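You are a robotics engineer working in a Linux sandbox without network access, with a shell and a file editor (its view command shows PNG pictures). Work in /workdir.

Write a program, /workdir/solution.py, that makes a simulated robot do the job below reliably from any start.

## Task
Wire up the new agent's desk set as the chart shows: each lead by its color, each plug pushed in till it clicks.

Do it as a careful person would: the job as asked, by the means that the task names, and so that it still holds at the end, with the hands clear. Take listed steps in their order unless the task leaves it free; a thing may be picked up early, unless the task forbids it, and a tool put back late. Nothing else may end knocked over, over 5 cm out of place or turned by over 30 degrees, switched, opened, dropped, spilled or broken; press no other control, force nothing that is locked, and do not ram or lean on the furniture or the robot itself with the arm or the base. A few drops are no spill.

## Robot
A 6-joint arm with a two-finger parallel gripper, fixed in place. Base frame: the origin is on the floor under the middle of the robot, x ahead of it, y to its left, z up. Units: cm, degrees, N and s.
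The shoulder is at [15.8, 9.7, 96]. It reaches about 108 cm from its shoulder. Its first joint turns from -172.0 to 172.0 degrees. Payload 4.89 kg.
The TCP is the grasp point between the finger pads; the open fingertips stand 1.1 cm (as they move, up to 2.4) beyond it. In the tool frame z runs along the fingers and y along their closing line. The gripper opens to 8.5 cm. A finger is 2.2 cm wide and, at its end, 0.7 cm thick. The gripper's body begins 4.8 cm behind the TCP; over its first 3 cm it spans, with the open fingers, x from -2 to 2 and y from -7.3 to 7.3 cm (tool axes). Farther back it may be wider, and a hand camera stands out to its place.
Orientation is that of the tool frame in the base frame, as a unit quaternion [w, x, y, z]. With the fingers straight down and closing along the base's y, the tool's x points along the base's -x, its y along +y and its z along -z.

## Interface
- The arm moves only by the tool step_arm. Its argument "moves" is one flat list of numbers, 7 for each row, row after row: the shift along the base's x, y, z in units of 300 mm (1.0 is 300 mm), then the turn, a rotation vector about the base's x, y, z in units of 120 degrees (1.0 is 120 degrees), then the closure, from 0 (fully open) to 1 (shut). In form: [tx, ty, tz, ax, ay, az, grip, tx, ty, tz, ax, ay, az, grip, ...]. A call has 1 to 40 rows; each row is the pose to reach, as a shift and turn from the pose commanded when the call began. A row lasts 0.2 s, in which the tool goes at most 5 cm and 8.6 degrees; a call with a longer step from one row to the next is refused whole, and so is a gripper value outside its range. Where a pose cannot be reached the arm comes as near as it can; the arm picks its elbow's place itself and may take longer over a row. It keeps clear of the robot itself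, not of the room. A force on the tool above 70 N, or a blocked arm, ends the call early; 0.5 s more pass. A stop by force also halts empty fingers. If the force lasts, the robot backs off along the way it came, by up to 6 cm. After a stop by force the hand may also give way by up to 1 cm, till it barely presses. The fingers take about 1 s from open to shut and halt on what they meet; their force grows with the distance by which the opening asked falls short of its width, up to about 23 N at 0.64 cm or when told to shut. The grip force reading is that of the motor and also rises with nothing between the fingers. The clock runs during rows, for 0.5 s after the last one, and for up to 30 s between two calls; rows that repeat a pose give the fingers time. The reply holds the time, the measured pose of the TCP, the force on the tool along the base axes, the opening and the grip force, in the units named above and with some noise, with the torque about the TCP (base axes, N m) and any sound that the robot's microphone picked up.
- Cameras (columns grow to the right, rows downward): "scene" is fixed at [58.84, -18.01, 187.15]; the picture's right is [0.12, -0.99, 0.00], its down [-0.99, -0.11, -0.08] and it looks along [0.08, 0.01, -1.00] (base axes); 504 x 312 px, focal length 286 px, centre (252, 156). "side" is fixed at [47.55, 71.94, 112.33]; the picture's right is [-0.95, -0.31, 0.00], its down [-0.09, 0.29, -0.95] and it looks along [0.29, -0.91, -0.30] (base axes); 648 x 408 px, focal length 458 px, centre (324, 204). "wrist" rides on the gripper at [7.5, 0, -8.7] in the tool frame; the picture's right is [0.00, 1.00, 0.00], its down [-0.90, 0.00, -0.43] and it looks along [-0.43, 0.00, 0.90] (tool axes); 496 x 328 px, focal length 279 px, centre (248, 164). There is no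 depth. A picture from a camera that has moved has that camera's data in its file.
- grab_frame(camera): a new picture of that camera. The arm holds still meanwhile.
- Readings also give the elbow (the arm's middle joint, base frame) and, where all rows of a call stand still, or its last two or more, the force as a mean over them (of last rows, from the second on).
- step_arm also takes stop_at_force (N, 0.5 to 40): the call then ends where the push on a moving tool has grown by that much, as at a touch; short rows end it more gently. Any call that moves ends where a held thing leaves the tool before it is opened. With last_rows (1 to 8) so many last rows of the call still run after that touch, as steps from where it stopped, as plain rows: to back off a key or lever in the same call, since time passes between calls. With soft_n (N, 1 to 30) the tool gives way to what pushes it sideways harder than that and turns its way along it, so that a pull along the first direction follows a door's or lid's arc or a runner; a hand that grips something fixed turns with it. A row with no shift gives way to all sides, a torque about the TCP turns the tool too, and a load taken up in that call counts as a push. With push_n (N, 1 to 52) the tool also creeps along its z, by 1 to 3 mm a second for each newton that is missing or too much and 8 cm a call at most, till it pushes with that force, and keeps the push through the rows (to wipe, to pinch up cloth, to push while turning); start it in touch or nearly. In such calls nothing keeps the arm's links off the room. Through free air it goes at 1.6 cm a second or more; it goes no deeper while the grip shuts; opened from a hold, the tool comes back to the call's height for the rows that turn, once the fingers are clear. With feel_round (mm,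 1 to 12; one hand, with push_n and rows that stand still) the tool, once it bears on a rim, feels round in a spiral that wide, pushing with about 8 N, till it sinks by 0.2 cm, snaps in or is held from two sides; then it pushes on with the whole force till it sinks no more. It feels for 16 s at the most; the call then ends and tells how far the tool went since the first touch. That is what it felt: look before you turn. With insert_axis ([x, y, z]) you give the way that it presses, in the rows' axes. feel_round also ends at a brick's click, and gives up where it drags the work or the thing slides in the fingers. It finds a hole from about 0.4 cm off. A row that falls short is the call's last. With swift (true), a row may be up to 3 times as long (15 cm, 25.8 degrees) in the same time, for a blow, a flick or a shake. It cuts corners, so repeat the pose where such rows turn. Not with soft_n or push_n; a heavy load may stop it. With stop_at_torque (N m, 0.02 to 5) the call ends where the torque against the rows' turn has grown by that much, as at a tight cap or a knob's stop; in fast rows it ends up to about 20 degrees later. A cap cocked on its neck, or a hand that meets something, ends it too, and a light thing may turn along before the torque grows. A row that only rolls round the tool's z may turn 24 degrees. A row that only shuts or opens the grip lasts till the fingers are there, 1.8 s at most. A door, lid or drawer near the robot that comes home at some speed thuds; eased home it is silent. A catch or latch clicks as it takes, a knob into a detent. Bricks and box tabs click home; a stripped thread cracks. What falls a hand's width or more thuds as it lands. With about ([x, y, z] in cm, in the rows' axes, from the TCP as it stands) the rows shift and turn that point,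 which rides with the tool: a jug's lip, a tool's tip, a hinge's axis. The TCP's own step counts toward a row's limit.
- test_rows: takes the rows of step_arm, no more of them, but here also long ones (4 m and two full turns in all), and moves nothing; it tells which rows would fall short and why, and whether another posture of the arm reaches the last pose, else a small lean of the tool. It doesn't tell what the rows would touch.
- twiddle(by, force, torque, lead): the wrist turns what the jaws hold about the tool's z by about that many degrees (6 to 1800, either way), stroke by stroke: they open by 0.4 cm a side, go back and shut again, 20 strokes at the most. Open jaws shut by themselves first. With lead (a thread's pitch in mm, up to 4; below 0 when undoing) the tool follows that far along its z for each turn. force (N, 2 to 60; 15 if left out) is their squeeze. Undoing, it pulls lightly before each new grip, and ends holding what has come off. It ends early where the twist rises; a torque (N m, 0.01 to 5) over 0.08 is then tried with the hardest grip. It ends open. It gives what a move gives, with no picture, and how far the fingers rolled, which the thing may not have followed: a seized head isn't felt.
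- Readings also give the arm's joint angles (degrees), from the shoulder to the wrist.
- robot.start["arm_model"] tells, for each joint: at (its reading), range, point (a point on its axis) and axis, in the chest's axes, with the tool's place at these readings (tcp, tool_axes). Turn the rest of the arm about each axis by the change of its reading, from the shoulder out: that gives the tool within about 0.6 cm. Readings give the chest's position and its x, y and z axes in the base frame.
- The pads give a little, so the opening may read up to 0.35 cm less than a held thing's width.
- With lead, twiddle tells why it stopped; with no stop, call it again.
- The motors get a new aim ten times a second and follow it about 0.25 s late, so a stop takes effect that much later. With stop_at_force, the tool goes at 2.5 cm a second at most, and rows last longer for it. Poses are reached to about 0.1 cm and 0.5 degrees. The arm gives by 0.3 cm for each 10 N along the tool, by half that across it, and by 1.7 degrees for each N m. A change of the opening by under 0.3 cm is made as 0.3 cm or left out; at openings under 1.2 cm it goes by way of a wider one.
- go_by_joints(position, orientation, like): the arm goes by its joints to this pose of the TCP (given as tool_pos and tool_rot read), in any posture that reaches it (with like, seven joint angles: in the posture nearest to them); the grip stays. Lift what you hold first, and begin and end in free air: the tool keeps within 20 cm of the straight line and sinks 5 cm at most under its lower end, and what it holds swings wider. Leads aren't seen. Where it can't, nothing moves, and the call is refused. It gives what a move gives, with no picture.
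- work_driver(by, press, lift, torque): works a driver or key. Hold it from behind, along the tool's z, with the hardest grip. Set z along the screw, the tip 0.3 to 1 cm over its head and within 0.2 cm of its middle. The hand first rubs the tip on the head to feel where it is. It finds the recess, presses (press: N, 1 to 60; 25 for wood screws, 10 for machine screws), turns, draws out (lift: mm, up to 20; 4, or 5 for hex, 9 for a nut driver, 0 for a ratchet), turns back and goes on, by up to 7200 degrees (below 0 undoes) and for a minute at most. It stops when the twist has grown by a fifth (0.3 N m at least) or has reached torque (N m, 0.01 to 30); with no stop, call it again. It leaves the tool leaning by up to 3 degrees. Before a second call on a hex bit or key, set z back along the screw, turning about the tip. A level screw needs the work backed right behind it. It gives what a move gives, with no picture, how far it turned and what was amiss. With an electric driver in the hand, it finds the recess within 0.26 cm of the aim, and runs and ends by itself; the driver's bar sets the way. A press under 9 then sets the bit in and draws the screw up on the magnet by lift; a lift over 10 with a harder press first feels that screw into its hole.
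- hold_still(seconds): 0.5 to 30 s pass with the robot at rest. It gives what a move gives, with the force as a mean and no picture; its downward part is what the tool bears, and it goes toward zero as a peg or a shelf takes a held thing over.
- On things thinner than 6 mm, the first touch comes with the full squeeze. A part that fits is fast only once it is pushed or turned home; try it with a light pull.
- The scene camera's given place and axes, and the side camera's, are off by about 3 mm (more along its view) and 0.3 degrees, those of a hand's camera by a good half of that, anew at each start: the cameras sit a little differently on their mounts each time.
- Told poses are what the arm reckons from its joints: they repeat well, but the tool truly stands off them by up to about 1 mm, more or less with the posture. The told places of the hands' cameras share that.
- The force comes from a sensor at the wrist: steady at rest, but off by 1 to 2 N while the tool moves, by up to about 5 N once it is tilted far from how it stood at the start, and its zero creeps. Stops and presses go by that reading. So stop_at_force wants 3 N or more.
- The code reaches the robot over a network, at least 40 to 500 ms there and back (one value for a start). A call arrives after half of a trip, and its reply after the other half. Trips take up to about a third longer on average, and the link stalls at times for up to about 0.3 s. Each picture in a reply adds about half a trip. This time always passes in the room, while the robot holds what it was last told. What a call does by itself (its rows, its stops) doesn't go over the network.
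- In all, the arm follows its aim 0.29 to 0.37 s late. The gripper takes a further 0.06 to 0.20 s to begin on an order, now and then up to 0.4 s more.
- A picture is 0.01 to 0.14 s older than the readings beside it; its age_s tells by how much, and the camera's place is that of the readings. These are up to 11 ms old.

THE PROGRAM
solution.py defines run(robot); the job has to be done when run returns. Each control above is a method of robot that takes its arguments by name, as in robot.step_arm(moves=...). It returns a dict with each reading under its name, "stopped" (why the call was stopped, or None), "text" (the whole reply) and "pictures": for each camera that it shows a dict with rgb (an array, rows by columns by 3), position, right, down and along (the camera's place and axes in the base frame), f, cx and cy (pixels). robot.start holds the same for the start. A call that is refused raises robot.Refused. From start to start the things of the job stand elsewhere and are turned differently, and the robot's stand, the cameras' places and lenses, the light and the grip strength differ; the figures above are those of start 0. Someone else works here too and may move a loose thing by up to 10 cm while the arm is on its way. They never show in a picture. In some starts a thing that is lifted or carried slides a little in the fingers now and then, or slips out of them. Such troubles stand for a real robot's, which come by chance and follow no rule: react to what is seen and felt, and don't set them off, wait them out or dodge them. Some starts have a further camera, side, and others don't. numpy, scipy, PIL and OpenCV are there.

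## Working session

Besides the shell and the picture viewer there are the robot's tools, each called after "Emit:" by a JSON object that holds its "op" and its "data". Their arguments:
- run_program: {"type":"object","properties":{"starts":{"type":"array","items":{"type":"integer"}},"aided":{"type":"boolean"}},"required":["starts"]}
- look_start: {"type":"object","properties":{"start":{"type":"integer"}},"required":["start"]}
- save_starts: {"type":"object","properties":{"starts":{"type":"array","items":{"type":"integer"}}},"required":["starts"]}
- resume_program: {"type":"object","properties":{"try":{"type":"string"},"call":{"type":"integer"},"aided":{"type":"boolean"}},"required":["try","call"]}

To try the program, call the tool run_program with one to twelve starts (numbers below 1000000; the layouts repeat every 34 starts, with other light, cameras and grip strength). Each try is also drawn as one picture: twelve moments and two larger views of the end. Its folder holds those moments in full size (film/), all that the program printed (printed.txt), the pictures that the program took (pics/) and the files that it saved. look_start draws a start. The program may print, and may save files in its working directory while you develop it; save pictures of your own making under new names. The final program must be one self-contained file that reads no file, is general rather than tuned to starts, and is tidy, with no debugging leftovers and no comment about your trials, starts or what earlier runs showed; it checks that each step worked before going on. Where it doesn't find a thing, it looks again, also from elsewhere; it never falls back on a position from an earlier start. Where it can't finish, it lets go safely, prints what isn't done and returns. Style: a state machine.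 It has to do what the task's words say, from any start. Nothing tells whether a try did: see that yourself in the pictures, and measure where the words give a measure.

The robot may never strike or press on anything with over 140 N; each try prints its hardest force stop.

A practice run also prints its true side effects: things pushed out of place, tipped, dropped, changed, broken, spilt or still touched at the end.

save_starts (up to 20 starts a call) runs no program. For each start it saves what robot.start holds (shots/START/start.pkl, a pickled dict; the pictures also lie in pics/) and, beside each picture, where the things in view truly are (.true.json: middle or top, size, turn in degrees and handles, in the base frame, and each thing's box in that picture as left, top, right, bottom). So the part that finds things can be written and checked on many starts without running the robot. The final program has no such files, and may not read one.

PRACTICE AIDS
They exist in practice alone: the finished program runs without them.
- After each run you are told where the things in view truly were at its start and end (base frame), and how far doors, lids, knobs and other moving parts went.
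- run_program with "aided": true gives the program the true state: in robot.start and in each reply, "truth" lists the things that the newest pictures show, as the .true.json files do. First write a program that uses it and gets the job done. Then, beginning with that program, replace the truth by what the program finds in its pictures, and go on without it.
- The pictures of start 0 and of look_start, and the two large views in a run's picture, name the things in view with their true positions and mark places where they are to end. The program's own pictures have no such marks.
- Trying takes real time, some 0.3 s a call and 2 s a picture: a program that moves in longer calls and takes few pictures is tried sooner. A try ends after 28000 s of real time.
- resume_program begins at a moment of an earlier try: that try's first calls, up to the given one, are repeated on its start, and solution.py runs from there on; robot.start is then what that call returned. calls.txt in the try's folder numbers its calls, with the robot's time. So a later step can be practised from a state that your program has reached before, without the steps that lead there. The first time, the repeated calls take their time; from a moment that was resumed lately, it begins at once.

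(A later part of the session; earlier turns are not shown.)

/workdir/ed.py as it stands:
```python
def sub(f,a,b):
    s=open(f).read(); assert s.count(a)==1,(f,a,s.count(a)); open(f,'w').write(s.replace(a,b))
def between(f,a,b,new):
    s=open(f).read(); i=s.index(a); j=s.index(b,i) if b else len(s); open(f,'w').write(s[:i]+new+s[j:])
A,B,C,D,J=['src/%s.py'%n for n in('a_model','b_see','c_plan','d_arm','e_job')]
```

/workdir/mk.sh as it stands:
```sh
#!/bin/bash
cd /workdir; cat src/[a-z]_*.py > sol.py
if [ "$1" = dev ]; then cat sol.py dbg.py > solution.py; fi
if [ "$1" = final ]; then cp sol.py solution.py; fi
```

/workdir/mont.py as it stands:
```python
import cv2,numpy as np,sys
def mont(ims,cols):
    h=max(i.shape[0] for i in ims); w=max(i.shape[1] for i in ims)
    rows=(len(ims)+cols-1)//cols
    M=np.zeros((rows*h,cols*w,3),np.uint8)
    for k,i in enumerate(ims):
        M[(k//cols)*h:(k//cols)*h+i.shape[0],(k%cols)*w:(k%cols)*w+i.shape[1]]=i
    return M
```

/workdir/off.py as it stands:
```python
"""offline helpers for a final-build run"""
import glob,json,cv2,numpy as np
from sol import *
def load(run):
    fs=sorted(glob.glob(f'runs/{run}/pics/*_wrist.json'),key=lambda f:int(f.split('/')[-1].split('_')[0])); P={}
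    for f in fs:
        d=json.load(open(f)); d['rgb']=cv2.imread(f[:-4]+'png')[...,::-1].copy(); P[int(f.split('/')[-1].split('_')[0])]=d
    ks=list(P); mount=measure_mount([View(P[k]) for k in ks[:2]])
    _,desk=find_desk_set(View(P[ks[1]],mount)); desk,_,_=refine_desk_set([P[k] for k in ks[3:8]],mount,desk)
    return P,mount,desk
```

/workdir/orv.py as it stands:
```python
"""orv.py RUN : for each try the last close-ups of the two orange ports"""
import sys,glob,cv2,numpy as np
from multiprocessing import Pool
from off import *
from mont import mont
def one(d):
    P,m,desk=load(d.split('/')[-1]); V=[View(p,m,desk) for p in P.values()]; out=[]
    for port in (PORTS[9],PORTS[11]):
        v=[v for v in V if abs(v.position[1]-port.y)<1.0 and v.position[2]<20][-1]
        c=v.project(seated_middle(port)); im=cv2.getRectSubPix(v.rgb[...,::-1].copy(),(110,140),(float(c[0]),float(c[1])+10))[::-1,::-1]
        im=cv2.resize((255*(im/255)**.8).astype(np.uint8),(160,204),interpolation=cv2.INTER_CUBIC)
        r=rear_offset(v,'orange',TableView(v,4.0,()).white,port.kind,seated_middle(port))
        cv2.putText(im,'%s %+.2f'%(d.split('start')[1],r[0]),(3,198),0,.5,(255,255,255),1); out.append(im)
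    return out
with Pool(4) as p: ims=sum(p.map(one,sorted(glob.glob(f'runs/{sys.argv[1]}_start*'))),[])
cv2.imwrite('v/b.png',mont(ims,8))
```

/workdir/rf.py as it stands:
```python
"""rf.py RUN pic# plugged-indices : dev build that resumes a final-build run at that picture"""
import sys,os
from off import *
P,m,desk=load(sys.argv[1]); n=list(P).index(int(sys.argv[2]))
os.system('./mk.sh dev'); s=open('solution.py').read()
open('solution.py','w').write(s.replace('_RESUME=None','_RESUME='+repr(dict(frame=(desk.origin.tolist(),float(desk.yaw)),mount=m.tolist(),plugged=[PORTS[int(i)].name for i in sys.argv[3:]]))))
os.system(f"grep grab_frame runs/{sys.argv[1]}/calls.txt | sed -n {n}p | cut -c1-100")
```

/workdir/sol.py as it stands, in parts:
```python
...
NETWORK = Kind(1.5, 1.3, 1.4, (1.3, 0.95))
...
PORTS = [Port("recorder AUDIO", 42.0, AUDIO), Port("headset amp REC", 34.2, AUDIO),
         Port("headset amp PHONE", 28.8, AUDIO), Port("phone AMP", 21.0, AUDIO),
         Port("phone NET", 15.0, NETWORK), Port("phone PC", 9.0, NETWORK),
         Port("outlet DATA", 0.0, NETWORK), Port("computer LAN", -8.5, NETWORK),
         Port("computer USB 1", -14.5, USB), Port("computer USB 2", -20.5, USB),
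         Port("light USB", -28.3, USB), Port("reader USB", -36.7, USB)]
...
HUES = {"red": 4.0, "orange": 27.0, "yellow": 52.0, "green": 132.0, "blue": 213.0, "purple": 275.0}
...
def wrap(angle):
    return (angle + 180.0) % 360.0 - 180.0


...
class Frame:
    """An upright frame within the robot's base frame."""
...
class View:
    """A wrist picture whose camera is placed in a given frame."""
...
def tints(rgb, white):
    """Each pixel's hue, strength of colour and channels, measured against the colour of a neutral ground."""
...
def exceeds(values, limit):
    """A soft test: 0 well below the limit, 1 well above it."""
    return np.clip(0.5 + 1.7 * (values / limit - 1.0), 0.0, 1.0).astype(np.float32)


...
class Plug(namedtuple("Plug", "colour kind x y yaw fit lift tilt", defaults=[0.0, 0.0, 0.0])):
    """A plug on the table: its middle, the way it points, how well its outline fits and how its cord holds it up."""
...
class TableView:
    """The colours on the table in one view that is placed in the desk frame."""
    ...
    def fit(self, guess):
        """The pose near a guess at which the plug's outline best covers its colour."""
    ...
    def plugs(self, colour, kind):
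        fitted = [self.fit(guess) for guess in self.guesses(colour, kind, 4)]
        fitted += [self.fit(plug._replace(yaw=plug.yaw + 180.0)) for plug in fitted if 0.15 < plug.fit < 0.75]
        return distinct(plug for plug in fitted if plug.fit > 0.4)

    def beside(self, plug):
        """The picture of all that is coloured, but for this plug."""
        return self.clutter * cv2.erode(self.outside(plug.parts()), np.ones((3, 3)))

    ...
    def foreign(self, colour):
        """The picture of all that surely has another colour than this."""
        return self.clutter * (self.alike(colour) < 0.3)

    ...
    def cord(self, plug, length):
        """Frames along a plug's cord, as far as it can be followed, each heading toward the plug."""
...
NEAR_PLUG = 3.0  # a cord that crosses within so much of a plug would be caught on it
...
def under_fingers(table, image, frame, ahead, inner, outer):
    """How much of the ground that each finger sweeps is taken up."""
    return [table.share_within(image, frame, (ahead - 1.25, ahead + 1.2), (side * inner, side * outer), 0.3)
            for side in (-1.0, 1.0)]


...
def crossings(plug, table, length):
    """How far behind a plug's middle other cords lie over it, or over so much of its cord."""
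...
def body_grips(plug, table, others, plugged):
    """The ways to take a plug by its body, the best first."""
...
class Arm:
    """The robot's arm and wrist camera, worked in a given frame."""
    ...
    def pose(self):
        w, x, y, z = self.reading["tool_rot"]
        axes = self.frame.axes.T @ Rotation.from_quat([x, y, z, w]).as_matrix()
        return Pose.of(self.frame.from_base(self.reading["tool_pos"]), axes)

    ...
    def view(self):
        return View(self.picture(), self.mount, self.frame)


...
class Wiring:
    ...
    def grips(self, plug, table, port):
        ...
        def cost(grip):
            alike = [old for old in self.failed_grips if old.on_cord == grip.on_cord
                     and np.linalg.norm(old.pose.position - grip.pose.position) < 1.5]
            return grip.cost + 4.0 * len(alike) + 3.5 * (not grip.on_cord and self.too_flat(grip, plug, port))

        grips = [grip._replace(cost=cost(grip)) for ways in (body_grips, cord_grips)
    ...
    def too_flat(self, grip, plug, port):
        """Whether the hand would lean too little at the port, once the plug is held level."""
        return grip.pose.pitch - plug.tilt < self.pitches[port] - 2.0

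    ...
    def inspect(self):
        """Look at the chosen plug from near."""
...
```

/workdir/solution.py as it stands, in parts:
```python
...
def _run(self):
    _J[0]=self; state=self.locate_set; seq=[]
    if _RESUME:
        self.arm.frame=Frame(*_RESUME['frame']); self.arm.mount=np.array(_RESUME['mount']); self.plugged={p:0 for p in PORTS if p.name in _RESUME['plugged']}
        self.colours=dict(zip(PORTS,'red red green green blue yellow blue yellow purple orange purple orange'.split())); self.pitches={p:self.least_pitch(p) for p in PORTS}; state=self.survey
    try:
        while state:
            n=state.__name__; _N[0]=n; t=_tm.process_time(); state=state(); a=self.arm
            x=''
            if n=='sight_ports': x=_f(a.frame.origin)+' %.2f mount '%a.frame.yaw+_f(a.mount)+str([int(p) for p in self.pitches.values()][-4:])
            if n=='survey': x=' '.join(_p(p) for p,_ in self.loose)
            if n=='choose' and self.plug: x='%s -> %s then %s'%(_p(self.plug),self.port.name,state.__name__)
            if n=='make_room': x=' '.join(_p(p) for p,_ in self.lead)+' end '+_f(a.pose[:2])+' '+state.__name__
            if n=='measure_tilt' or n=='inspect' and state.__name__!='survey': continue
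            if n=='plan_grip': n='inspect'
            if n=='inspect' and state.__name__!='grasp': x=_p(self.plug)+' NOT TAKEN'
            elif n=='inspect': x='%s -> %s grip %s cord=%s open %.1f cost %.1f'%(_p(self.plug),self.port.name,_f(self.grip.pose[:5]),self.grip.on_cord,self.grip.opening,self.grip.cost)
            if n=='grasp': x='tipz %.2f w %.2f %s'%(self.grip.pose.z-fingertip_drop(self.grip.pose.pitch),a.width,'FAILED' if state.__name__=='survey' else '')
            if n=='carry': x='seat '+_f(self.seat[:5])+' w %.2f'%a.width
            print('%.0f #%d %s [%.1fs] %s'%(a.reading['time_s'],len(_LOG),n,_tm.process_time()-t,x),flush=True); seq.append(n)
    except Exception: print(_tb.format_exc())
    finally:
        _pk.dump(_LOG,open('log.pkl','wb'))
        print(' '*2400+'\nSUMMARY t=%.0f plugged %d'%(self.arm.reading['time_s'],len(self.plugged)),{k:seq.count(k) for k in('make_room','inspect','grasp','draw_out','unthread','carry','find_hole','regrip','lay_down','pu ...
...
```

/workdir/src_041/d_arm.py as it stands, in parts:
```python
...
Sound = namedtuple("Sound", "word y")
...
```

View /workdir/v/a.png

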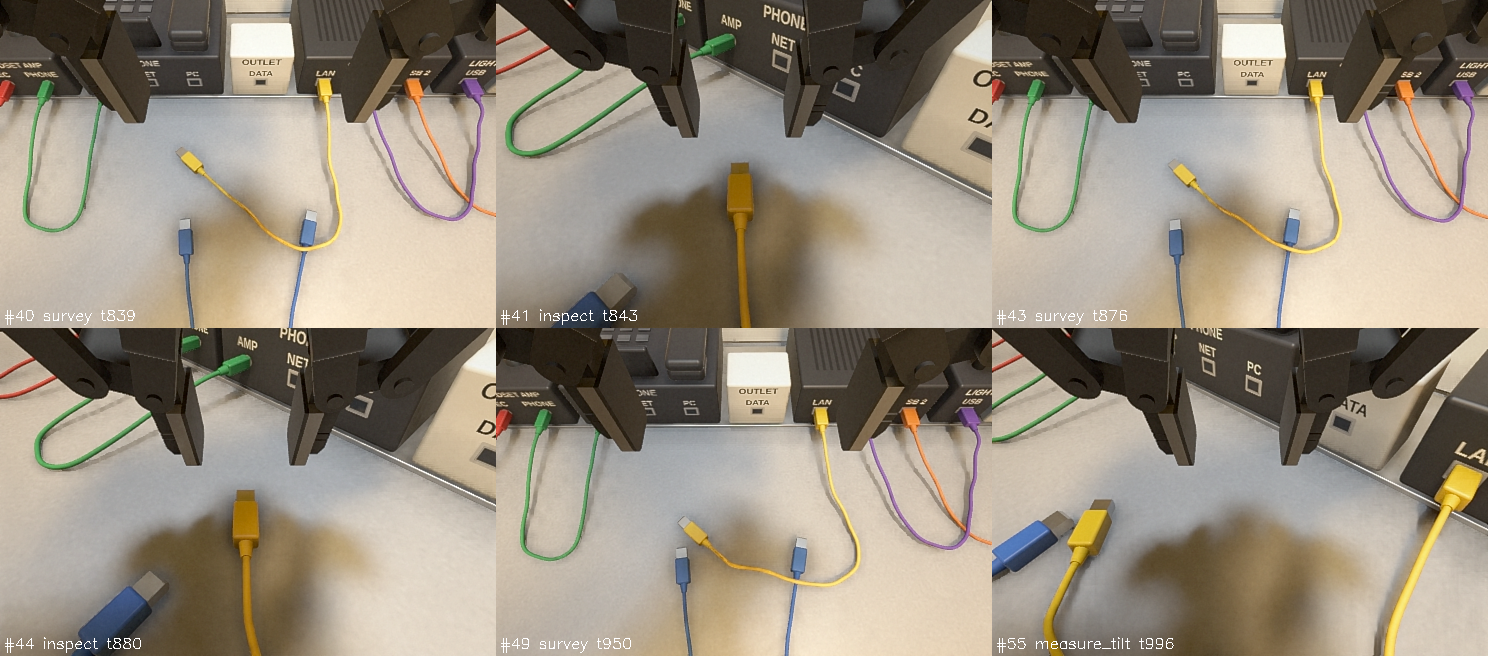

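```bash
cd /workdir && sed -n 1,118p src/c_plan.py; awk '$2>=839 && $2<=850' runs/050_start214134/calls.txt | cut -c1-200
```

```text
# ---------------------------------------------------------------- planning

PITCHES = (18.0, 25.0, 32.0, 40.0, 48.0)  # the steep ones reach farther; at the last the camera just clears the table
SKIMMING, LOW_GRIP, HIGH_GRIP, CARRYING = 0.08, 0.12, 0.5, 6.0  # heights of the fingertips over the table
BEHIND_LOOPS = -19.5  # a plug that lies farther from the devices is clear of the cords that are plugged in
NEAR_PLUG = 3.0  # a cord that crosses within so much of a plug would be caught on it
U_TURN = 4.5  # the length of cord that it takes to turn back behind a held plug
HOOK_END, REARMOST = -38.5, -23.5  # how far back a lead's loop, and a plug, may be drawn

Grip = namedtuple("Grip", "pose opening on_cord cost widths")  # widths: between which the shut fingers hold it alone


def hand_over(frame, height, pitch, ahead=0.0):
    """The pose whose nearly shut fingertips stand at a height over a frame's origin."""
    back = 2.42 * np.sin(np.radians(pitch)) + 0.1 - max(pitch - PITCHES[0], 0.0) / 90.0
    return Pose(*frame.to_base((ahead - back, 0.0, height + fingertip_drop(pitch))), frame.yaw, pitch)


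def carried_along(pose, old, new):
    """Where a hand's pose goes when the plug that it holds goes from an old frame to a new one."""
    position = new.to_base(old.from_base(pose.position))
    return Pose(*position, wrap(pose.yaw + new.yaw - old.yaw), pose.pitch, pose.roll)


def seating_pose(grip_pose, plug, port):
    """The hand's pose at which a plug, taken from the table at grip_pose, sits home in its port."""
    hand = carried_along(grip_pose, plug.frame, Frame((0.0, 0.0, -plug.kind.height / 2 - plug.lift)))
    lever = Rotation.from_euler("y", plug.tilt, degrees=True).apply(hand.position)
    return Pose(*(seated_middle(port) + (0.0, 0.0, 0.05) + lever), hand.yaw, hand.pitch - plug.tilt, hand.roll)


def pose_at_port(port, pitch):
    """The hand's pose at which the fingers cover both sides of a plug that sits home in a port."""
    return hand_over(Frame(seated_middle(port)), -port.kind.height / 2 - 0.35, pitch, -0.15)


def hand_is_clear(pose, opening, plugged):
    """Whether the hand keeps off the devices, their plate, the chart and the plugs that are in."""
    x, y, z = (pose.position + hand_points(opening) @ pose.axes.T).T
    limit = np.select([z < DEVICE_FOOT, z < DEVICE_TOP + 0.5, z < 19.0], [-1.1, -0.25, 0.5], 7.0)
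    struck = (x > limit) & (y > PORTS[-1].y - 7.0) & (y < PORTS[0].y + 7.0)
    for port in plugged:
        struck |= (x > -BODY - RELIEF - 0.5) & (abs(y - port.y) < port.kind.width / 2 + 0.3) & (z < PORT_HEIGHT + 1.0)
    return not struck.any()


def way_down_is_clear(pose, opening, plugged):
    return all(hand_is_clear(pose.moved(up=up), opening, plugged) for up in (0.0, 2.5, 5.0))


def under_fingers(table, image, frame, ahead, inner, outer):
    """How much of the ground that each finger sweeps is taken up."""
    return [table.share_within(image, frame, (ahead - 1.25, ahead + 1.2), (side * inner, side * outer), 0.3)
            for side in (-1.0, 1.0)]


def plugs_in_the_way(plugs, frame, ahead, outer):
    """Whether any of the plugs lies where the fingers come down."""
    for plug in plugs:
        line = plug.along(np.linspace(-BODY / 2 - 0.5, BODY / 2 + plug.kind.tip - 0.3, 9))
        x, y, _ = frame.from_base(np.column_stack([line, np.zeros(len(line))])).T
        if np.any((abs(x - ahead) < 1.1 + plug.kind.width / 2) & (abs(y) < outer + plug.kind.width / 2)):
            return True
    return False


def crossings(plug, table, length):
    """How far behind a plug's middle other cords lie over it, or over so much of its cord."""
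    foreign, backs = table.foreign(plug.colour), np.arange(-0.7, 2.4, 0.5)
    places = [(Frame((*plug.along(-back), 0.0), plug.yaw), plug.kind.height if back < 1.5 else CORD) for back in backs]
    places += [(frame, CORD) for frame in table.cord(plug, length)]
    return [backs[0] + 0.5 * number for number, (frame, height) in enumerate(places)
            if table.share_within(foreign, frame, (-0.25, 0.25), (-0.1, 0.1), height) > 0.3]


def body_widths(kind, crowded=False):
    """What a plug measures between the fingers. One that isn't keyed may be taken across its edges."""
    across = np.hypot(kind.width, kind.height) if kind is AUDIO and not crowded else kind.width
    return kind.width - 0.16, across + 0.08


def body_grips(plug, table, others, plugged):
    """The ways to take a plug by its body, the best first."""
    beside, half, grips = table.beside(plug), plug.kind.width / 2, []
    foreign, crossed = table.foreign(plug.colour), bool(crossings(plug, table, NEAR_PLUG))
    for ahead in (0.0, -0.35, -0.7, 0.2):
        on_top = table.share_within(foreign, plug.frame, (max(ahead - 1.2, -1.1), min(ahead + 1.2, 1.1)),
                                    (0.2 - half, half - 0.2), plug.kind.height + 0.1)
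        for gap in (0.6, 0.35):
            outer = half + gap + 0.85
            if plugs_in_the_way(others, plug.frame, ahead, outer):
                continue
            taken = max(under_fingers(table, beside, plug.frame, ahead, half + 0.1, outer))
            crowded = taken > 0.03
            cost = 0.6 * abs(ahead) + (0.6 - gap) + crowded * (4.6 + 3.0 * taken) + 7.0 * (crossed or on_top > 0.1)
            for pitch in PITCHES:
                pose = hand_over(plug.frame, HIGH_GRIP if crowded else LOW_GRIP, pitch, ahead)
                if way_down_is_clear(pose, 2 * (half + gap), plugged):
                    grips.append(Grip(pose, 2 * (half + gap), False, cost + (pitch - PITCHES[0]) / 20.0,
                                      body_widths(plug.kind, crowded)))
    return sorted(grips, key=lambda grip: grip.cost)


def cord_grips(plug, table, others, plugged):
    """The ways to take a plug by its cord, the best first."""
    grips, crossed = [], max(crossings(plug, table, NEAR_PLUG), default=0.0)
    for number, frame in list(enumerate(table.cord(plug, 12.0)))[2:]:
        if frame.origin[0] < TABLE_FRONT + 2.0 or plugs_in_the_way(others, frame, 0.0, 1.5):
            continue
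        taken = max(under_fingers(table, table.clutter, frame, 0.0, 0.45, 1.5))
        taken += table.share_within(table.foreign(plug.colour), frame, (-1.2, 1.2), (-0.3, 0.3), 0.3)
        cost = 4.0 + 0.1 * number + 20.0 * taken + 7.0 * (BODY / 2 + RELIEF + 0.5 * number < crossed)
        for pitch in (6.0, 18.0, 32.0):
            pose = hand_over(frame, SKIMMING, pitch)
            if way_down_is_clear(pose, 1.6, plugged):
                grips.append(Grip(pose, 1.6, True, cost + pitch / 30.0, (0.12, CORD + 0.1)))
547 839.0 s step_arm
548 839.1 s grab_frame
549 840.1 s test_rows
550 842.7 s step_arm
551 842.8 s grab_frame
552 843.5 s test_rows
553 845.3 s step_arm
554 845.5 s grab_frame
555 847.1 s step_arm
556 847.4 s test_rows
557 848.8 s step_arm
```

```bash
cd /workdir && cat > t22.py <<'EOF'
import pickle,sys,cv2
from sol import *
L=pickle.load(open('runs/050_start214134/log.pkl','rb'))
def table_of(l):
    v=View(l['pic'],l['mount'],Frame(*l['frame'])) if False else None
import inspect
print(inspect.getsource(Arm.view)); print(inspect.getsource(TableView))
EOF
python t22.py
```

```text
    def view(self):
        return View(self.picture(), self.mount, self.frame)

class TableView:
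    """The colours on the table in one view that is placed in the desk frame."""

    def __init__(self, view, opening, plugged):
        self.view = view
        rows, columns = np.indices(view.grey.shape)
        rays = view.rays(np.stack([columns, rows], axis=-1))
        distance = view.position[2] / np.maximum(-rays[..., 2], 0.05)
        x, y = (view.position[axis] + distance * rays[..., axis] for axis in (0, 1))
        clear = ~hidden_by_fingers(view, opening) & (x > TABLE_FRONT) & (y > TABLE_RIGHT) & (y < TABLE_LEFT)
        table = clear & (x < -0.8)
        self.white = np.median(view.rgb[table | ~table.any()], axis=0).astype(np.float32)
        size = int(min(5.0 * view.focal / view.position[2], 121)) | 1
        ground = np.where(table[..., None], view.rgb, self.white).astype(np.uint8)
        ground = cv2.medianBlur(cv2.copyMakeBorder(ground, *[size] * 4, cv2.BORDER_REFLECT), size)
        shares = colour_shares(view.rgb, ground[size:-size, size:-size].astype(np.float32))
        self.shown = (clear & (x < 0.3)).astype(np.float32)
        self.loose = self.shown * self.outside(
            box_corners(-BODY / 2 - RELIEF, BODY / 2, port.kind.width + 0.3, port.kind.height + 0.3)
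            + seated_middle(port) for port in plugged)
        coloured = exceeds(tints(view.rgb, self.white)[1], 0.2)
        self.shares = {colour: np.minimum(share, coloured) * self.loose for colour, share in shares.items()}
        self.anything = np.max(list(self.shares.values()), axis=0)
        self.clutter = (self.anything > 0.7).astype(np.float32)

    def outside(self, solids):
        mask = np.ones(self.view.grey.shape, np.float32)
        for corners in solids:
            cv2.fillConvexPoly(mask, cv2.convexHull(np.round(self.view.project(corners)).astype(np.int32)), 0.0)
        return mask

    def guesses(self, colour, kind, count):
        """Rough poses at which the colour has the shape of a plug with its cord."""
        share = self.view.sample(self.shares[colour], flat_grid(MAP_X, MAP_Y, 0.7 * kind.height))
        rows, columns = np.nonzero(cv2.blur(share, (5, 5)) > 0.5)
        if not len(rows):
            return []
        top, left = max(rows.min() - 25, 0), max(columns.min() - 25, 0)
        share = share[top:rows.max() + 25, left:columns.max() + 25]
        x, y = np.meshgrid(np.arange(-22, 23) * CELL, np.arange(-22, 23) * CELL, indexing="ij")
        yaws, scores = np.arange(-180.0, 180.0, 10.0), []
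        for yaw in yaws:
            cos, sin, _ = heading(yaw)
            ahead, aside = x * cos + y * sin, abs(y * cos - x * sin)
            body = (abs(ahead) < BODY / 2) & (aside < kind.width / 2)
            cord = (ahead < -BODY / 2) & (ahead > -BODY / 2 - 2.6) & (aside < 0.25)
            margin = (ahead < BODY / 2 + 1.0) & (ahead > -BODY / 2 - 1.2) & (aside < kind.width / 2 + 0.8)
            margin &= np.where(ahead < -BODY / 2 - 0.3, aside > 0.5, aside > kind.width / 2 + 0.2)
            beyond = (abs(ahead - BODY / 2 - kind.tip - 0.7) < 0.5) & (aside < 0.5)
            kernel = sum(weight * part / part.sum() for weight, part in
                         ((1.0, body), (0.3, cord), (-0.7, margin), (-0.3, beyond)))
            scores.append(cv2.filter2D(share, -1, kernel.astype(np.float32), borderType=cv2.BORDER_CONSTANT))
        best, best_yaw, found = np.max(scores, axis=0), np.argmax(scores, axis=0), []
        for _ in range(count):
            row, column = np.unravel_index(np.argmax(best), best.shape)
            if best[row, column] < 0.55:
                break
            found.append(Plug(colour, kind, MAP_X[top + row], MAP_Y[left + column], yaws[best_yaw[row, column]]))
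            cv2.circle(best, (int(column), int(row)), int(1.2 / CELL), 0.0, -1)
        return found

    def fit(self, guess):
        """The pose near a guess at which the plug's outline best covers its colour."""
        patch = Patch(self.view, np.array([guess.x, guess.y, guess.kind.height / 2]), 4.0)
        own, shown = patch.cut(self.shares[guess.colour]), patch.cut(self.loose)
        other = patch.cut(self.anything) - own
        evidence = own - (shown - own - other)

        def posed(pose):
            return guess._replace(x=pose[0], y=pose[1], yaw=wrap(20.0 * pose[2]))

        def score(pose):
            body, relief, tip = posed(pose).parts()
            solid = patch.fill(body, relief)
            mirrored = own * (patch.fill(tip) > solid)  # a metal tip takes on the body's colour
            return float((evidence * solid).sum() + 0.7 * mirrored.sum())

        pose = climb(score, (guess.x, guess.y, guess.yaw / 20.0), (0.3, 0.3, 0.3))
        plug = posed(climb(score, pose, (-0.1, -0.1, -0.15)))
        body, relief, tip = (patch.fill(part) for part in plug.parts())
        gap = cv2.distanceTransform(1 - (body | relief | tip), cv2.DIST_L2, 3) / (patch.scale * Patch.ZOOM)
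        covered = own + 0.5 * other
        fit = 0.75 * mean_over(covered, body) + 0.25 * mean_over(covered, relief > body)
        fit -= mean_over(own, (gap > 0.15) & (gap < 0.6)) + 0.1 * mean_over(own, tip > body)
        return plug._replace(fit=fit - 0.25 * (1.0 - len(self.cord(plug, 3.0)) / 6.0))

    def plugs(self, colour, kind):
        fitted = [self.fit(guess) for guess in self.guesses(colour, kind, 4)]
        fitted += [self.fit(plug._replace(yaw=plug.yaw + 180.0)) for plug in fitted if 0.15 < plug.fit < 0.75]
        return distinct(plug for plug in fitted if plug.fit > 0.4)

    def beside(self, plug):
        """The picture of all that is coloured, but for this plug."""
        return self.clutter * cv2.erode(self.outside(plug.parts()), np.ones((3, 3)))

    def alike(self, colour):
        """The picture of a colour and of those that a thin cord of it may be taken for."""
        return np.max([share for other, share in self.shares.items() if abs(HUES[other] - HUES[colour]) < 30.0], axis=0)

    def foreign(self, colour):
        """The picture of all that surely has another colour than this."""
        return self.clutter * (self.alike(colour) < 0.3)

    def cords_meet(self, plugs, other):
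        """Whether the cord between two plugs lies across a cord of another colour."""
        def stretches(share):
            _, parts, sizes, _ = cv2.connectedComponentsWithStats((share > 0.6).astype(np.uint8))
            return ((sizes[:, cv2.CC_STAT_AREA] > 100)[parts] & (parts > 0)).astype(np.uint8)

        own = self.shares[plugs[0].colour] * self.outside(part for plug in plugs for part in plug.parts())
        return np.count_nonzero(cv2.dilate(stretches(own), np.ones((9, 9))) & stretches(self.shares[other])) > 8

    def share_within(self, image, frame, xs, ys, height):
        """The mean of an image over a level rectangle in a frame."""
        grid = flat_grid(np.linspace(*xs, 14), np.linspace(*ys, 10), height)
        return float(self.view.sample(image, frame.to_base(grid)).mean())

    def cord(self, plug, length):
        """Frames along a plug's cord, as far as it can be followed, each heading toward the plug."""
        place, yaw, frames, lost = np.append(plug.along(-BODY / 2 - RELIEF), CORD), plug.yaw, [], 0
        bends, own = np.arange(-30.0, 31.0, 5.0), np.maximum(self.shares[plug.colour], 0.8 * self.alike(plug.colour))
        while len(frames) * 0.5 < length and lost < 4:
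            ways = np.array([heading(yaw + bend) for bend in bends])
            ahead = place - ways[:, None] * np.linspace(0.3, 1.6, 8)[:, None]
            across = np.cross(ways, (0.0, 0.0, 0.1))[:, None]
            scores = sum(self.view.sample(own, ahead + side * across).mean(axis=1) / 3 for side in (-1, 0, 1))
            scores -= abs(bends) / 300.0
            lost = lost + 1 if scores.max() < 0.25 else 0
            yaw += bends[np.argmax(scores)]
            place = place - 0.5 * heading(yaw)
            frames.append(Frame((place[0], place[1], 0.0), wrap(yaw)))
        return frames[:len(frames) - lost]
```

```bash
cd /workdir && cat > t22.py <<'EOF'
import pickle,sys,cv2
from sol import *
L=pickle.load(open('runs/050_start214134/log.pkl','rb'))
for k in (41,44,47,50,53):
    l=L[k-1]
    v=View(l['pic'],l['mount'],Frame(*l['frame']))
    pl={p:0 for p in PORTS if p.name in l['plugged']}
    t=TableView(v,l['width'],pl)
    ps=t.plugs('yellow',NETWORK); p=ps[0]
    print(k,l['tag'],p, crossings(p,t,NEAR_PLUG))
    print([ (round(g.cost,2),g.pose.pitch,g.opening) for g in body_grips(p,t,[],pl)[:3]], under_fingers(t,t.beside(p),p.frame,0,.85,2.2))
    if k==41:
        im=l['pic']['rgb'][:,:,::-1].copy(); im2=im.copy(); im2[t.foreign('yellow')>.5]=(0,0,255); im3=im.copy(); im3[t.beside(p)>.5]=(255,0,255)
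        cv2.imwrite('v/a.png',np.hstack([i[::-1,::-1] for i in (im,im2,im3)]))
EOF
python t22.py
```

```text
41 inspect Plug(colour='yellow', kind=Kind(width=1.5, height=1.3, tip=1.4, hole=(1.3, 0.95)), x=np.float64(-10.958276362889219), y=np.float64(8.920752003215522), yaw=np.float64(45.61723178618524), fit=0.8763516752246, lift=0.0, tilt=0.0) []
[(4.89, 18.0, 2.7), (5.01, 18.0, 2.7), (5.09, 18.0, 2.7)] [0.0, 0.09683314710855484]
44 inspect Plug(colour='yellow', kind=Kind(width=1.5, height=1.3, tip=1.4, hole=(1.3, 0.95)), x=np.float64(-12.66538579656836), y=np.float64(8.614755218941115), yaw=np.float64(44.95639190364909), fit=0.88340204080615, lift=0.0, tilt=0.0) []
[(4.97, 18.0, 2.7), (5.09, 18.0, 2.7), (5.18, 18.0, 2.7)] [0.0, 0.1246512308716774]
47 inspect Plug(colour='yellow', kind=Kind(width=1.5, height=1.3, tip=1.4, hole=(1.3, 0.95)), x=np.float64(-14.635981199099922), y=np.float64(8.382464857328236), yaw=np.float64(44.38338428853285), fit=0.8981444289703051, lift=0.0, tilt=0.0) []
[(4.71, 18.0, 2.7), (4.83, 18.0, 2.7), (4.92, 18.0, 2.7)] [0.0, 0.0381556935608387]
50 inspect Plug(colour='yellow', kind=Kind(width=1.5, height=1.3, tip=1.4, hole=(1.3, 0.95)), x=np.float64(-16.539616356683688), y=np.float64(7.709425864714115), yaw=np.float64(48.05300003349916), fit=0.9346954385590275, lift=0.0, tilt=0.0) []
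[(4.98, 18.0, 2.7), (5.1, 18.0, 2.7), (5.18, 18.0, 2.7)] [0.0, 0.12773437798023224]
53 inspect Plug(colour='yellow', kind=Kind(width=1.5, height=1.3, tip=1.4, hole=(1.3, 0.95)), x=np.float64(-17.743021492888833), y=np.float64(6.941131728719071), yaw=np.float64(43.18655319370677), fit=0.906617906088086, lift=0.0, tilt=0.0) []
[(5.24, 18.0, 2.7), (5.4, 18.0, 2.7), (5.4, 18.0, 2.7)] [0.0, 0.21430663764476776]
```

View /workdir/v/a.png

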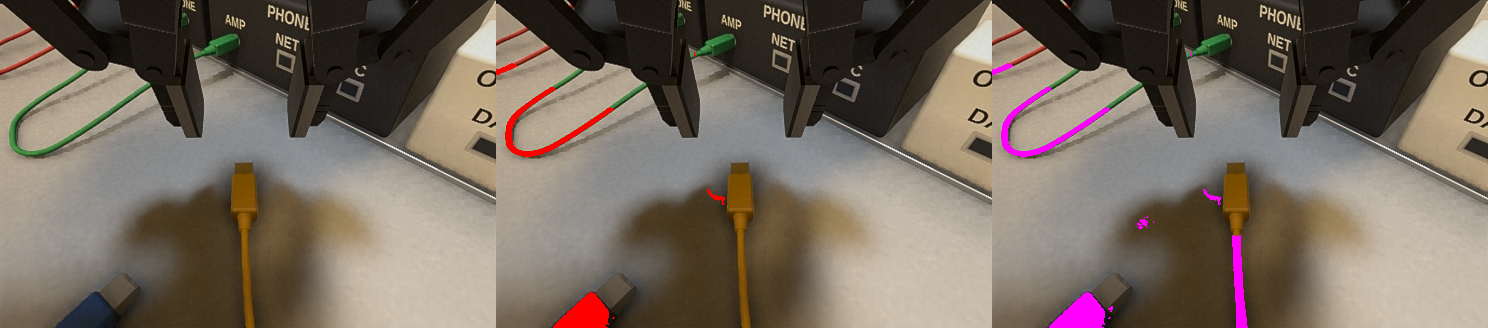

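```bash
cd /workdir && grep -n "HUES" src/a_model.py src/b_see.py | head; python - <<'EOF'
import inspect,pickle
from sol import *
for f in (tints,exceeds,colour_shares): print(inspect.getsource(f))
L=pickle.load(open('runs/050_start214134/log.pkl','rb'))
l=L[40]; v=View(l['pic'],l['mount'],Frame(*l['frame'])); pl={p:0 for p in PORTS if p.name in l['plugged']}
t=TableView(v,l['width'],pl)
f=t.foreign('yellow')[::-1,::-1]; ys,xs=np.nonzero(f[180:215,200:235]); ys+=180; xs+=200
h,s=tints(v.rgb,t.white)[:2]
print(t.white)
for y,x in list(zip(ys,xs))[::12]:
    print(y,x,v.rgb[::-1,::-1][y,x],h[::-1,::-1][y,x].round(),s[::-1,::-1][y,x].round(2),{c:round(float(sh[::-1,::-1][y,x]),2) for c,sh in t.shares.items() if sh[::-1,::-1][y,x]>.1})
EOF
```

```text
src/a_model.py:37:HUES = {"red": 4.0, "orange": 27.0, "yellow": 52.0, "green": 132.0, "blue": 213.0, "purple": 275.0}
src/b_see.py:26:    gaps = {colour: abs(wrap(hue - centre)) for colour, centre in HUES.items()}
src/b_see.py:36:    strongly, within = (1.4, 28.0) if HUES[colour] < 90.0 else (1.1, 42.0)
src/b_see.py:37:    return exceeds(strength, strongly * FAINT[colour]) * (abs(wrap(hue - HUES[colour])) < within)
src/b_see.py:68:    kinds_match = all(len({port.kind for port, own in zip(PORTS, wiring) if own == colour}) == 1 for colour in HUES)
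src/b_see.py:288:        return np.max([share for other, share in self.shares.items() if abs(HUES[other] - HUES[colour]) < 30.0], axis=0)
def tints(rgb, white):
    """Each pixel's hue, strength of colour and channels, measured against the colour of a neutral ground."""
    level = cv2.GaussianBlur(rgb.astype(np.float32), (0, 0), 0.6)
    level *= 1.0 + 0.15 * np.clip((level - 244.0) / 10.0, 0.0, 1.0)  # allows for overexposure
    ratio = (level + 4.0) / (white + 4.0)
    red, green, blue = np.moveaxis(ratio / ratio.max(axis=2, keepdims=True), 2, 0)
    a, b = red - (green + blue) / 2, 0.866 * (green - blue)
    return np.degrees(np.arctan2(b, a)), np.hypot(a, b), ratio

def exceeds(values, limit):
    """A soft test: 0 well below the limit, 1 well above it."""
    return np.clip(0.5 + 1.7 * (values / limit - 1.0), 0.0, 1.0).astype(np.float32)

def colour_shares(rgb, white):
    """For each lead colour, how surely each pixel has it (0 to 1)."""
    hue, strength, ratio = tints(rgb, white)
    gaps = {colour: abs(wrap(hue - centre)) for colour, centre in HUES.items()}
    nearest = np.minimum(np.min(list(gaps.values()), axis=0), 45.0)
    return {colour: exceeds(strength, FAINT[colour]) * (gap <= nearest) * (ratio.min(axis=2) < 0.95)
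            * exceeds(ratio.max(axis=2), 0.5 if colour in ("orange", "yellow") else 0.1)
            for colour, gap in gaps.items()}

[140. 139. 136.]
189 211 [78 67 53] 33.0 0.25 {'blue': 0.89}
193 213 [75 63 47] 35.0 0.29 {'blue': 0.93}
195 219 [70 61 48] 35.0 0.24 {'blue': 0.82}
196 225 [64 54 44] 31.0 0.23 {'blue': 0.75}
197 227 [57 50 40] 35.0 0.23 {'blue': 0.72}
198 228 [58 49 39] 32.0 0.26 {'blue': 0.83}
200 225 [57 47 34] 34.0 0.31 {'blue': 0.71}
```

```bash
cd /workdir && cp sol.py /tmp/sol_old.py && cat > /tmp/e.py <<'EOF'
from ed import *
sub(B,'''        coloured = exceeds(tints(view.rgb, self.white)[1], 0.2)
        self.shares = {colour: np.minimum(share, coloured) * self.loose for colour, share in shares.items()}
''','''        hue, strength, _ = tints(view.rgb, self.white)  # the edge of a tinted shadow has colour against it alone
        self.shares = {colour: np.minimum(share, exceeds(strength, 0.2)) * (abs(wrap(hue - HUES[colour])) < 90.0)
                       * self.loose for colour, share in shares.items()}
''')
EOF
python /tmp/e.py && ./mk.sh && ls runs/*/log.pkl | wc -l && nproc && cat > t23.py <<'EOF'
import pickle,sys,glob,random,importlib.util,numpy as np
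from multiprocessing import Pool
sys.path.insert(0,'/tmp')
import sol as N, sol_old as O
KIND=dict(red='AUDIO',green='AUDIO',blue='NETWORK',yellow='NETWORK',purple='USB',orange='USB')
def job(f):
    try: L=pickle.load(open(f,'rb'))
    except Exception: return []
    out=[]
    ls=[(i,l) for i,l in enumerate(L) if l['tag']=='inspect' and l.get('plug') and 'plugged' in l]
    random.seed(1); random.shuffle(ls)
    for i,l in ls[:4]:
        r=[]
        for M in (O,N):
            v=M.View(l['pic'],l['mount'],M.Frame(*l['frame'])); pl={p:0 for p in M.PORTS if p.name in l['plugged']}
            t=M.TableView(v,l['width'],pl); c=l['plug'][-1]
            g=M.Plug(c,getattr(M,KIND[c]),*l['plug'][:3]); p=t.fit(g)
            bg=M.body_grips(p,t,[],pl)
            r.append((p.x,p.y,p.yaw,p.fit,bg[0].cost if bg else 99,len(t.cord(p,12.)),t.clutter.sum()))
        out.append((f,i+1,c,r))
    return out
fs=sorted(glob.glob('runs/0[2-5]*/log.pkl'))
with Pool(4) as P: R=[x for o in P.map(job,fs) for x in o]
print(len(R))
for f,i,c,(a,b) in R:
    d=np.abs(np.array(a)-b)
    if d[0]>.05 or d[1]>.05 or d[2]>2 or d[3]>.02 or d[4]>1 or d[5]>2: print(f,i,c,np.round(a,2),np.round(b,2))
EOF
time python t23.py
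```

```text
151
2
193
runs/049_start214134/log.pkl 109 yellow [-1.347e+01  7.190e+00  3.489e+01  8.900e-01  4.970e+00  9.000e+00
  6.095e+03] [-1.347e+01  7.190e+00  3.489e+01  8.900e-01  0.000e+00  9.000e+00
  5.977e+03]
runs/049_start214134/log.pkl 100 yellow [-9.340e+00  1.024e+01  4.891e+01  8.800e-01  4.850e+00  9.000e+00
  3.932e+03] [-9.340e+00  1.024e+01  4.893e+01  8.800e-01  0.000e+00  9.000e+00
  3.860e+03]
runs/050_start214134/log.pkl 50 yellow [-1.658e+01  7.670e+00  4.800e+01  8.900e-01  5.000e+00  9.000e+00
  4.844e+03] [-1.655e+01  7.700e+00  4.803e+01  9.000e-01  0.000e+00  9.000e+00
  4.732e+03]
real	0m43.842s
user	1m22.682s
sys	0m2.592s
```

```bash
cd /workdir && cat > /tmp/e.py <<'EOF'
from ed import *
sub(J,'''            return grip.cost + 4.0 * len(alike) + 3.5 * (not grip.on_cord and self.too_flat(grip, plug, port))
''','''            if grip.on_cord:  # drawing a plug out time and again leads nowhere
                return grip.cost + 4.0 * len(alike) + 0.3 * max(self.tries[plug.colour] - 3, 0)
            return grip.cost + 4.0 * len(alike) + 3.5 * self.too_flat(grip, plug, port)
''')
EOF
python /tmp/e.py && ./mk.sh; cat pn.py; ls runs/042_start214134/pics | grep wrist.png | awk -F_ '$1>=192' | head -24 | tr '\n' ' '
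```

```text
"""pn.py RUN_start n... : wrist pictures by file number"""
import sys,glob,cv2,numpy as np
from mont import mont
ims=[]
for k in sys.argv[2:]:
    im=cv2.imread(f'runs/{sys.argv[1]}/pics/{int(k):03d}_wrist.png')[::-1,::-1]; im=(255*(im/255)**.8).astype(np.uint8)
    cv2.putText(im,str(k),(3,320),0,.6,(255,255,255),2); ims.append(im)
cv2.imwrite('v/a.png',mont(ims,min(3,len(ims))))
192_wrist.png 195_wrist.png 198_wrist.png 202_wrist.png 205_wrist.png 223_wrist.png 226_wrist.png 229_wrist.png 233_wrist.png 236_wrist.png 247_wrist.png 258_wrist.png 262_wrist.png 273_wrist.png 276_wrist.png 279_wrist.png 282_wrist.png 293_wrist.png 303_wrist.png 306_wrist.png 309_wrist.png 312_wrist.png 323_wrist.png 335_wrist.png 
```

```bash
cd /workdir && python pn.py 042_start214134 192 223 226 247 258 262
```

```text
(no output)
```

View /workdir/v/a.png

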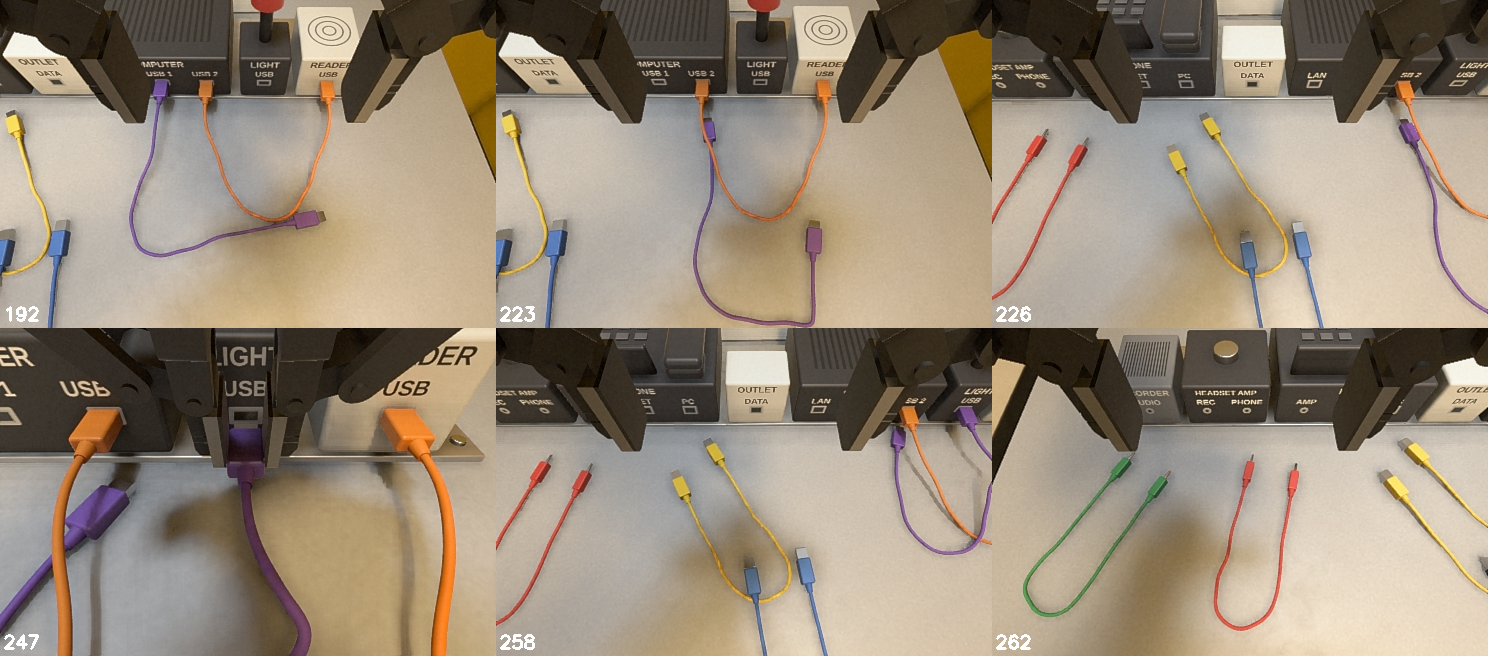

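```bash
cd /workdir && python rf.py 042_start214134 223 8 9 11 && grep -n "Sound" src/d_arm.py && python - <<'EOF'
s=open('solution.py').read()
s=s.replace("state=self.survey\n    try:","state=self.survey; self.arm.sounds.append(Sound('pop',-30.))\n    try:")
assert "Sound('pop'" in s
open('solution.py','w').write(s)
EOF
```

```text
189 300.0 s grab_frame
5:Sound = namedtuple("Sound", "word y")
39:        self.sounds += [Sound(word, self.pose.y) for word in str(reply.get("heard") or "").replace(",", " ").split()]
```

Emit:
{"op": "resume_program", "data": {"try": "042_start214134", "call": 188}}

```text
start 214134: the program ran to its end; ended at 1204 s after 582 calls; force stops 0; side effects: none; picture: runs/051_start214134/film.png
truly, at the start (base frame, cm): red lead middle [62.1, 2.9, 74.3]; red plug middle [73.7, 3.1, 74.5], turned -104.0 degrees; red plug middle [72.3, -2.7, 74.5], turned -104.0 degrees; green lead middle [63.2, 22.9, 74.3]; green plug middle [74.4, 20.0, 74.5], turned -119.0 degrees; green plug middle [71.5, 14.8, 74.5], turned -119.0 degrees; blue lead middle [54.9, -29.0, 74.3]; blue plug middle [65.1, -23.6, 74.7], turned -77.0 degrees; blue plug middle [66.5, -29.4, 74.6], turned -77.0 degrees; yellow lead middle [65.6, -23.9, 74.3]; yellow plug middle [72.9, -14.9, 74.6], turned -54.0 degrees; yellow plug middle [76.4, -19.7, 74.6], turned -54.0 degrees; purple lead middle [55.4, -58.6, 74.3]; purple plug middle [63.3, -50.5, 74.5], turned -60.0 degrees; purple plug middle [66.3, -55.7, 74.5], turned -60.0 degrees; orange lead middle [60.4, -36.9, 74.3]
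truly, at the end (base frame, cm): red lead middle [69.3, 13.0, 75.7]; red plug middle [80.3, 16.5, 77.3], turned -90.0 degrees; red plug middle [80.3, 8.7, 77.3], turned -90.0 degrees; green lead middle [69.3, -0.6, 75.8]; green plug middle [80.3, 3.3, 77.3], turned -90.0 degrees; green plug middle [80.3, -4.5, 77.3], turned -90.0 degrees; blue lead middle [69.8, -17.4, 75.8]; blue plug middle [80.3, -10.5, 77.3], turned -90.0 degrees; blue plug middle [80.3, -25.5, 77.3], turned -90.0 degrees; yellow lead middle [70.0, -25.2, 75.7]; yellow plug middle [80.3, -16.5, 77.3], turned -90.0 degrees; yellow plug middle [80.3, -34.0, 77.3], turned -90.0 degrees; purple lead middle [76.0, -42.9, 76.8]; purple plug middle [80.1, -53.8, 77.3], turned -91.0 degrees; purple plug middle [80.1, -40.0, 77.3], turned -90.0 degrees; orange lead middle [69.8, -54.1, 75.7]
                                                                                                                                                                                                                                                                                                                                                                                                                                                                                                                                                                                                                                                                                                                                                                                                                                                                                                                                                                                                                                                                                                                                                                                                                                                                                                                                                                                                                                                                                                                                                                                           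                                                                                                                                                                                                                                                                                                                                                                                                                                                                                                                                                                                                                                                                                                                                                                                                                                                
SUMMARY t=1204 plugged 12 {'make_room': 3, 'inspect': 12, 'grasp': 12, 'draw_out': 2, 'carry': 10, 'find_hole': 10, 'regrip': 2, 'lay_down': 2} ['pop']
```

```bash
cd /workdir && sed -n 1,12p runs/051_start214134/printed.txt | cut -c1-170; grep -E "lay_down|choose|FAILED|regrip|surely" runs/051_start214134/printed.txt | cut -c1-110; awk '/check_ports/{p=1} p' runs/051_start214134/printed.txt | head -5 | cut -c1-100; grep "rear y" runs/051_start214134/printed.txt | tail -14;  python orv.py 051
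```

```text
300 #0 survey [0.0s] 
      rear y=-14.5 1.20 -0.80 fit 0.76
The plug has come out of the computer USB 1 port; looking for it.
      rear y=-20.5 0.04 -0.04 fit 0.95
      rear y=-36.7 0.08 -0.04 fit 0.96
310 #3 follow_pop [0.6s] 
320 #6 survey [2.0s] red(-8.1 28.7 -13 f0.88) red(-9.5 22.8 -14 f0.87) yel(-10.6 9.7 27 f0.87) yel(-5.5 5.6 29 f0.86) gre(-10.3 40.4 -30 f0.80) gre(-7.3 45.7 -26 f0.72) b
320 #6 choose [0.7s] pur(-6.2 -21.5 4 f0.78) -> computer USB 1 then make_room
      call (-25.73 -26.86 2.38) F (-0.20 -0.00 1.10) w 0.0 4.0 stopped in row 8: the force on the tool changed by as much as was aske 
340 #6 make_room [0.0s] pur(-20.7 -34.1 -9 f0.84) pur(-6.2 -21.5 4 f0.78) end (-38.09 -26.24) survey
363 #13 survey [4.2s] red(-8.1 28.6 -13 f0.88) red(-9.5 22.8 -14 f0.86) yel(-10.6 9.7 27 f0.87) yel(-5.5 5.5 29 f0.87) gre(-10.3 40.4 -29 f0.89) gre(-7.3 45.6 -29 f0.87) 
363 #13 choose [0.6s] gre(-10.3 40.4 -29 f0.89) -> phone AMP then make_room
320 #6 choose [0.7s] pur(-6.2 -21.5 4 f0.78) -> computer USB 1 then make_room
363 #13 choose [0.6s] gre(-10.3 40.4 -29 f0.89) -> phone AMP then make_room
411 #20 choose [0.5s] gre(-10.3 40.4 -29 f0.89) -> phone AMP then inspect
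486 #30 choose [0.5s] gre(-7.2 43.6 54 f0.87) -> headset amp PHONE then inspect
559 #40 choose [0.4s] red(-20.9 30.2 -6 f0.91) -> recorder AUDIO then inspect
630 #50 choose [0.4s] red(-21.5 24.4 -97 f0.87) -> headset amp REC then inspect
698 #60 choose [0.3s] blu(-22.2 0.8 9 f0.87) -> phone NET then inspect
733 #62 lay_down [0.5s] 
757 #69 choose [0.3s] yel(-5.6 5.5 27 f0.86) -> computer LAN then inspect
822 #79 choose [0.3s] yel(-10.5 9.2 45 f0.86) -> phone PC then inspect
883 #89 choose [0.2s] blu(-20.9 9.0 11 f0.84) -> phone NET then make_room
921 #96 choose [0.2s] pur(-17.8 -22.6 -2 f0.84) -> light USB then inspect
969 #101 choose [0.1s] pur(-27.0 -31.7 -63 f0.83) -> computer USB 1 then inspect
1018 #105 choose [0.1s] blu(-24.4 9.2 17 f0.78) -> phone NET then inspect
1063 #109 choose [0.1s] blu(-17.7 -0.0 -0 f0.73) -> outlet DATA then inspect
1097 #111 lay_down [0.6s] 
1100 #112 choose [0.1s] blu(-21.8 1.5 -53 f0.89) -> outlet DATA then inspect
The plug in the computer USB 2 port is not surely home; pressing it again.
1156 #119 regrip [0.0s] 
The plug in the reader USB port is not surely home; pressing it again.
1177 #122 regrip [0.0s] 
SUMMARY t=1204 plugged 12 {'make_room': 3, 'inspect': 12, 'grasp': 12, 'draw_out': 2, 'carry': 10, 'find_hole'
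1149 #119 check_ports [0.8s] 
The plug in the computer USB 2 port is not surely home; pressing it again.
      call (-3.00 -20.53 9.10) F (0.30 -0.05 0.47) w 3.72 None  
      call (-2.47 -20.48 5.11) F (0.10 -0.40 0.80) w 3.72 5.0  
      call (-2.47 -20.48 5.11) F (0.04 -0.37 0.61) w 1.72 None  
      rear y=0.0 0.20 0.00 fit 0.96
      rear y=-8.5 0.08 0.04 fit 0.94
      rear y=-14.5 0.08 0.04 fit 0.92
      rear y=-20.5 0.04 0.00 fit 0.95
      rear y=-20.5 0.08 -0.04 fit 0.95
      rear y=-28.3 0.08 0.04 fit 0.96
      rear y=-36.7 0.08 -0.04 fit 0.97
      rear y=-36.7 0.12 -0.04 fit 0.97
      rear y=9.0 0.00 0.04 fit 0.94
      rear y=15.0 0.16 -0.04 fit 0.96
      rear y=21.0 0.08 0.00 fit 0.96
      rear y=28.8 0.12 0.00 fit 0.96
      rear y=34.2 0.04 0.04 fit 0.94
      rear y=42.0 0.04 0.00 fit 0.96multiprocessing.pool.RemoteTraceback: 
"""
Traceback (most recent call last):
  File "/workdir/orv.py", line 9, in one
    v=[v for v in V if abs(v.position[1]-port.y)<1.0 and v.position[2]<20][-1]
      ~~~~~~~~~~~~~~~~~~~~~~~~~~~~~~~~~~~~~~~~~~~~~~~~~~~~~~~~~~~~~~~~~~~~^^^^
IndexError: list index out of range
"""

The above exception was the direct cause of the following exception:

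Traceback (most recent call last):
  File "/workdir/orv.py", line 15, in <module>
    with Pool(4) as p: ims=sum(p.map(one,sorted(glob.glob(f'runs/{sys.argv[1]}_start*'))),[])
                               ~~~~~^^^^^^^^^^^^^^^^^^^^^^^^^^^^^^^^^^^^^^^^^^^^^^^^^^^^^
IndexError: list index out of range
```

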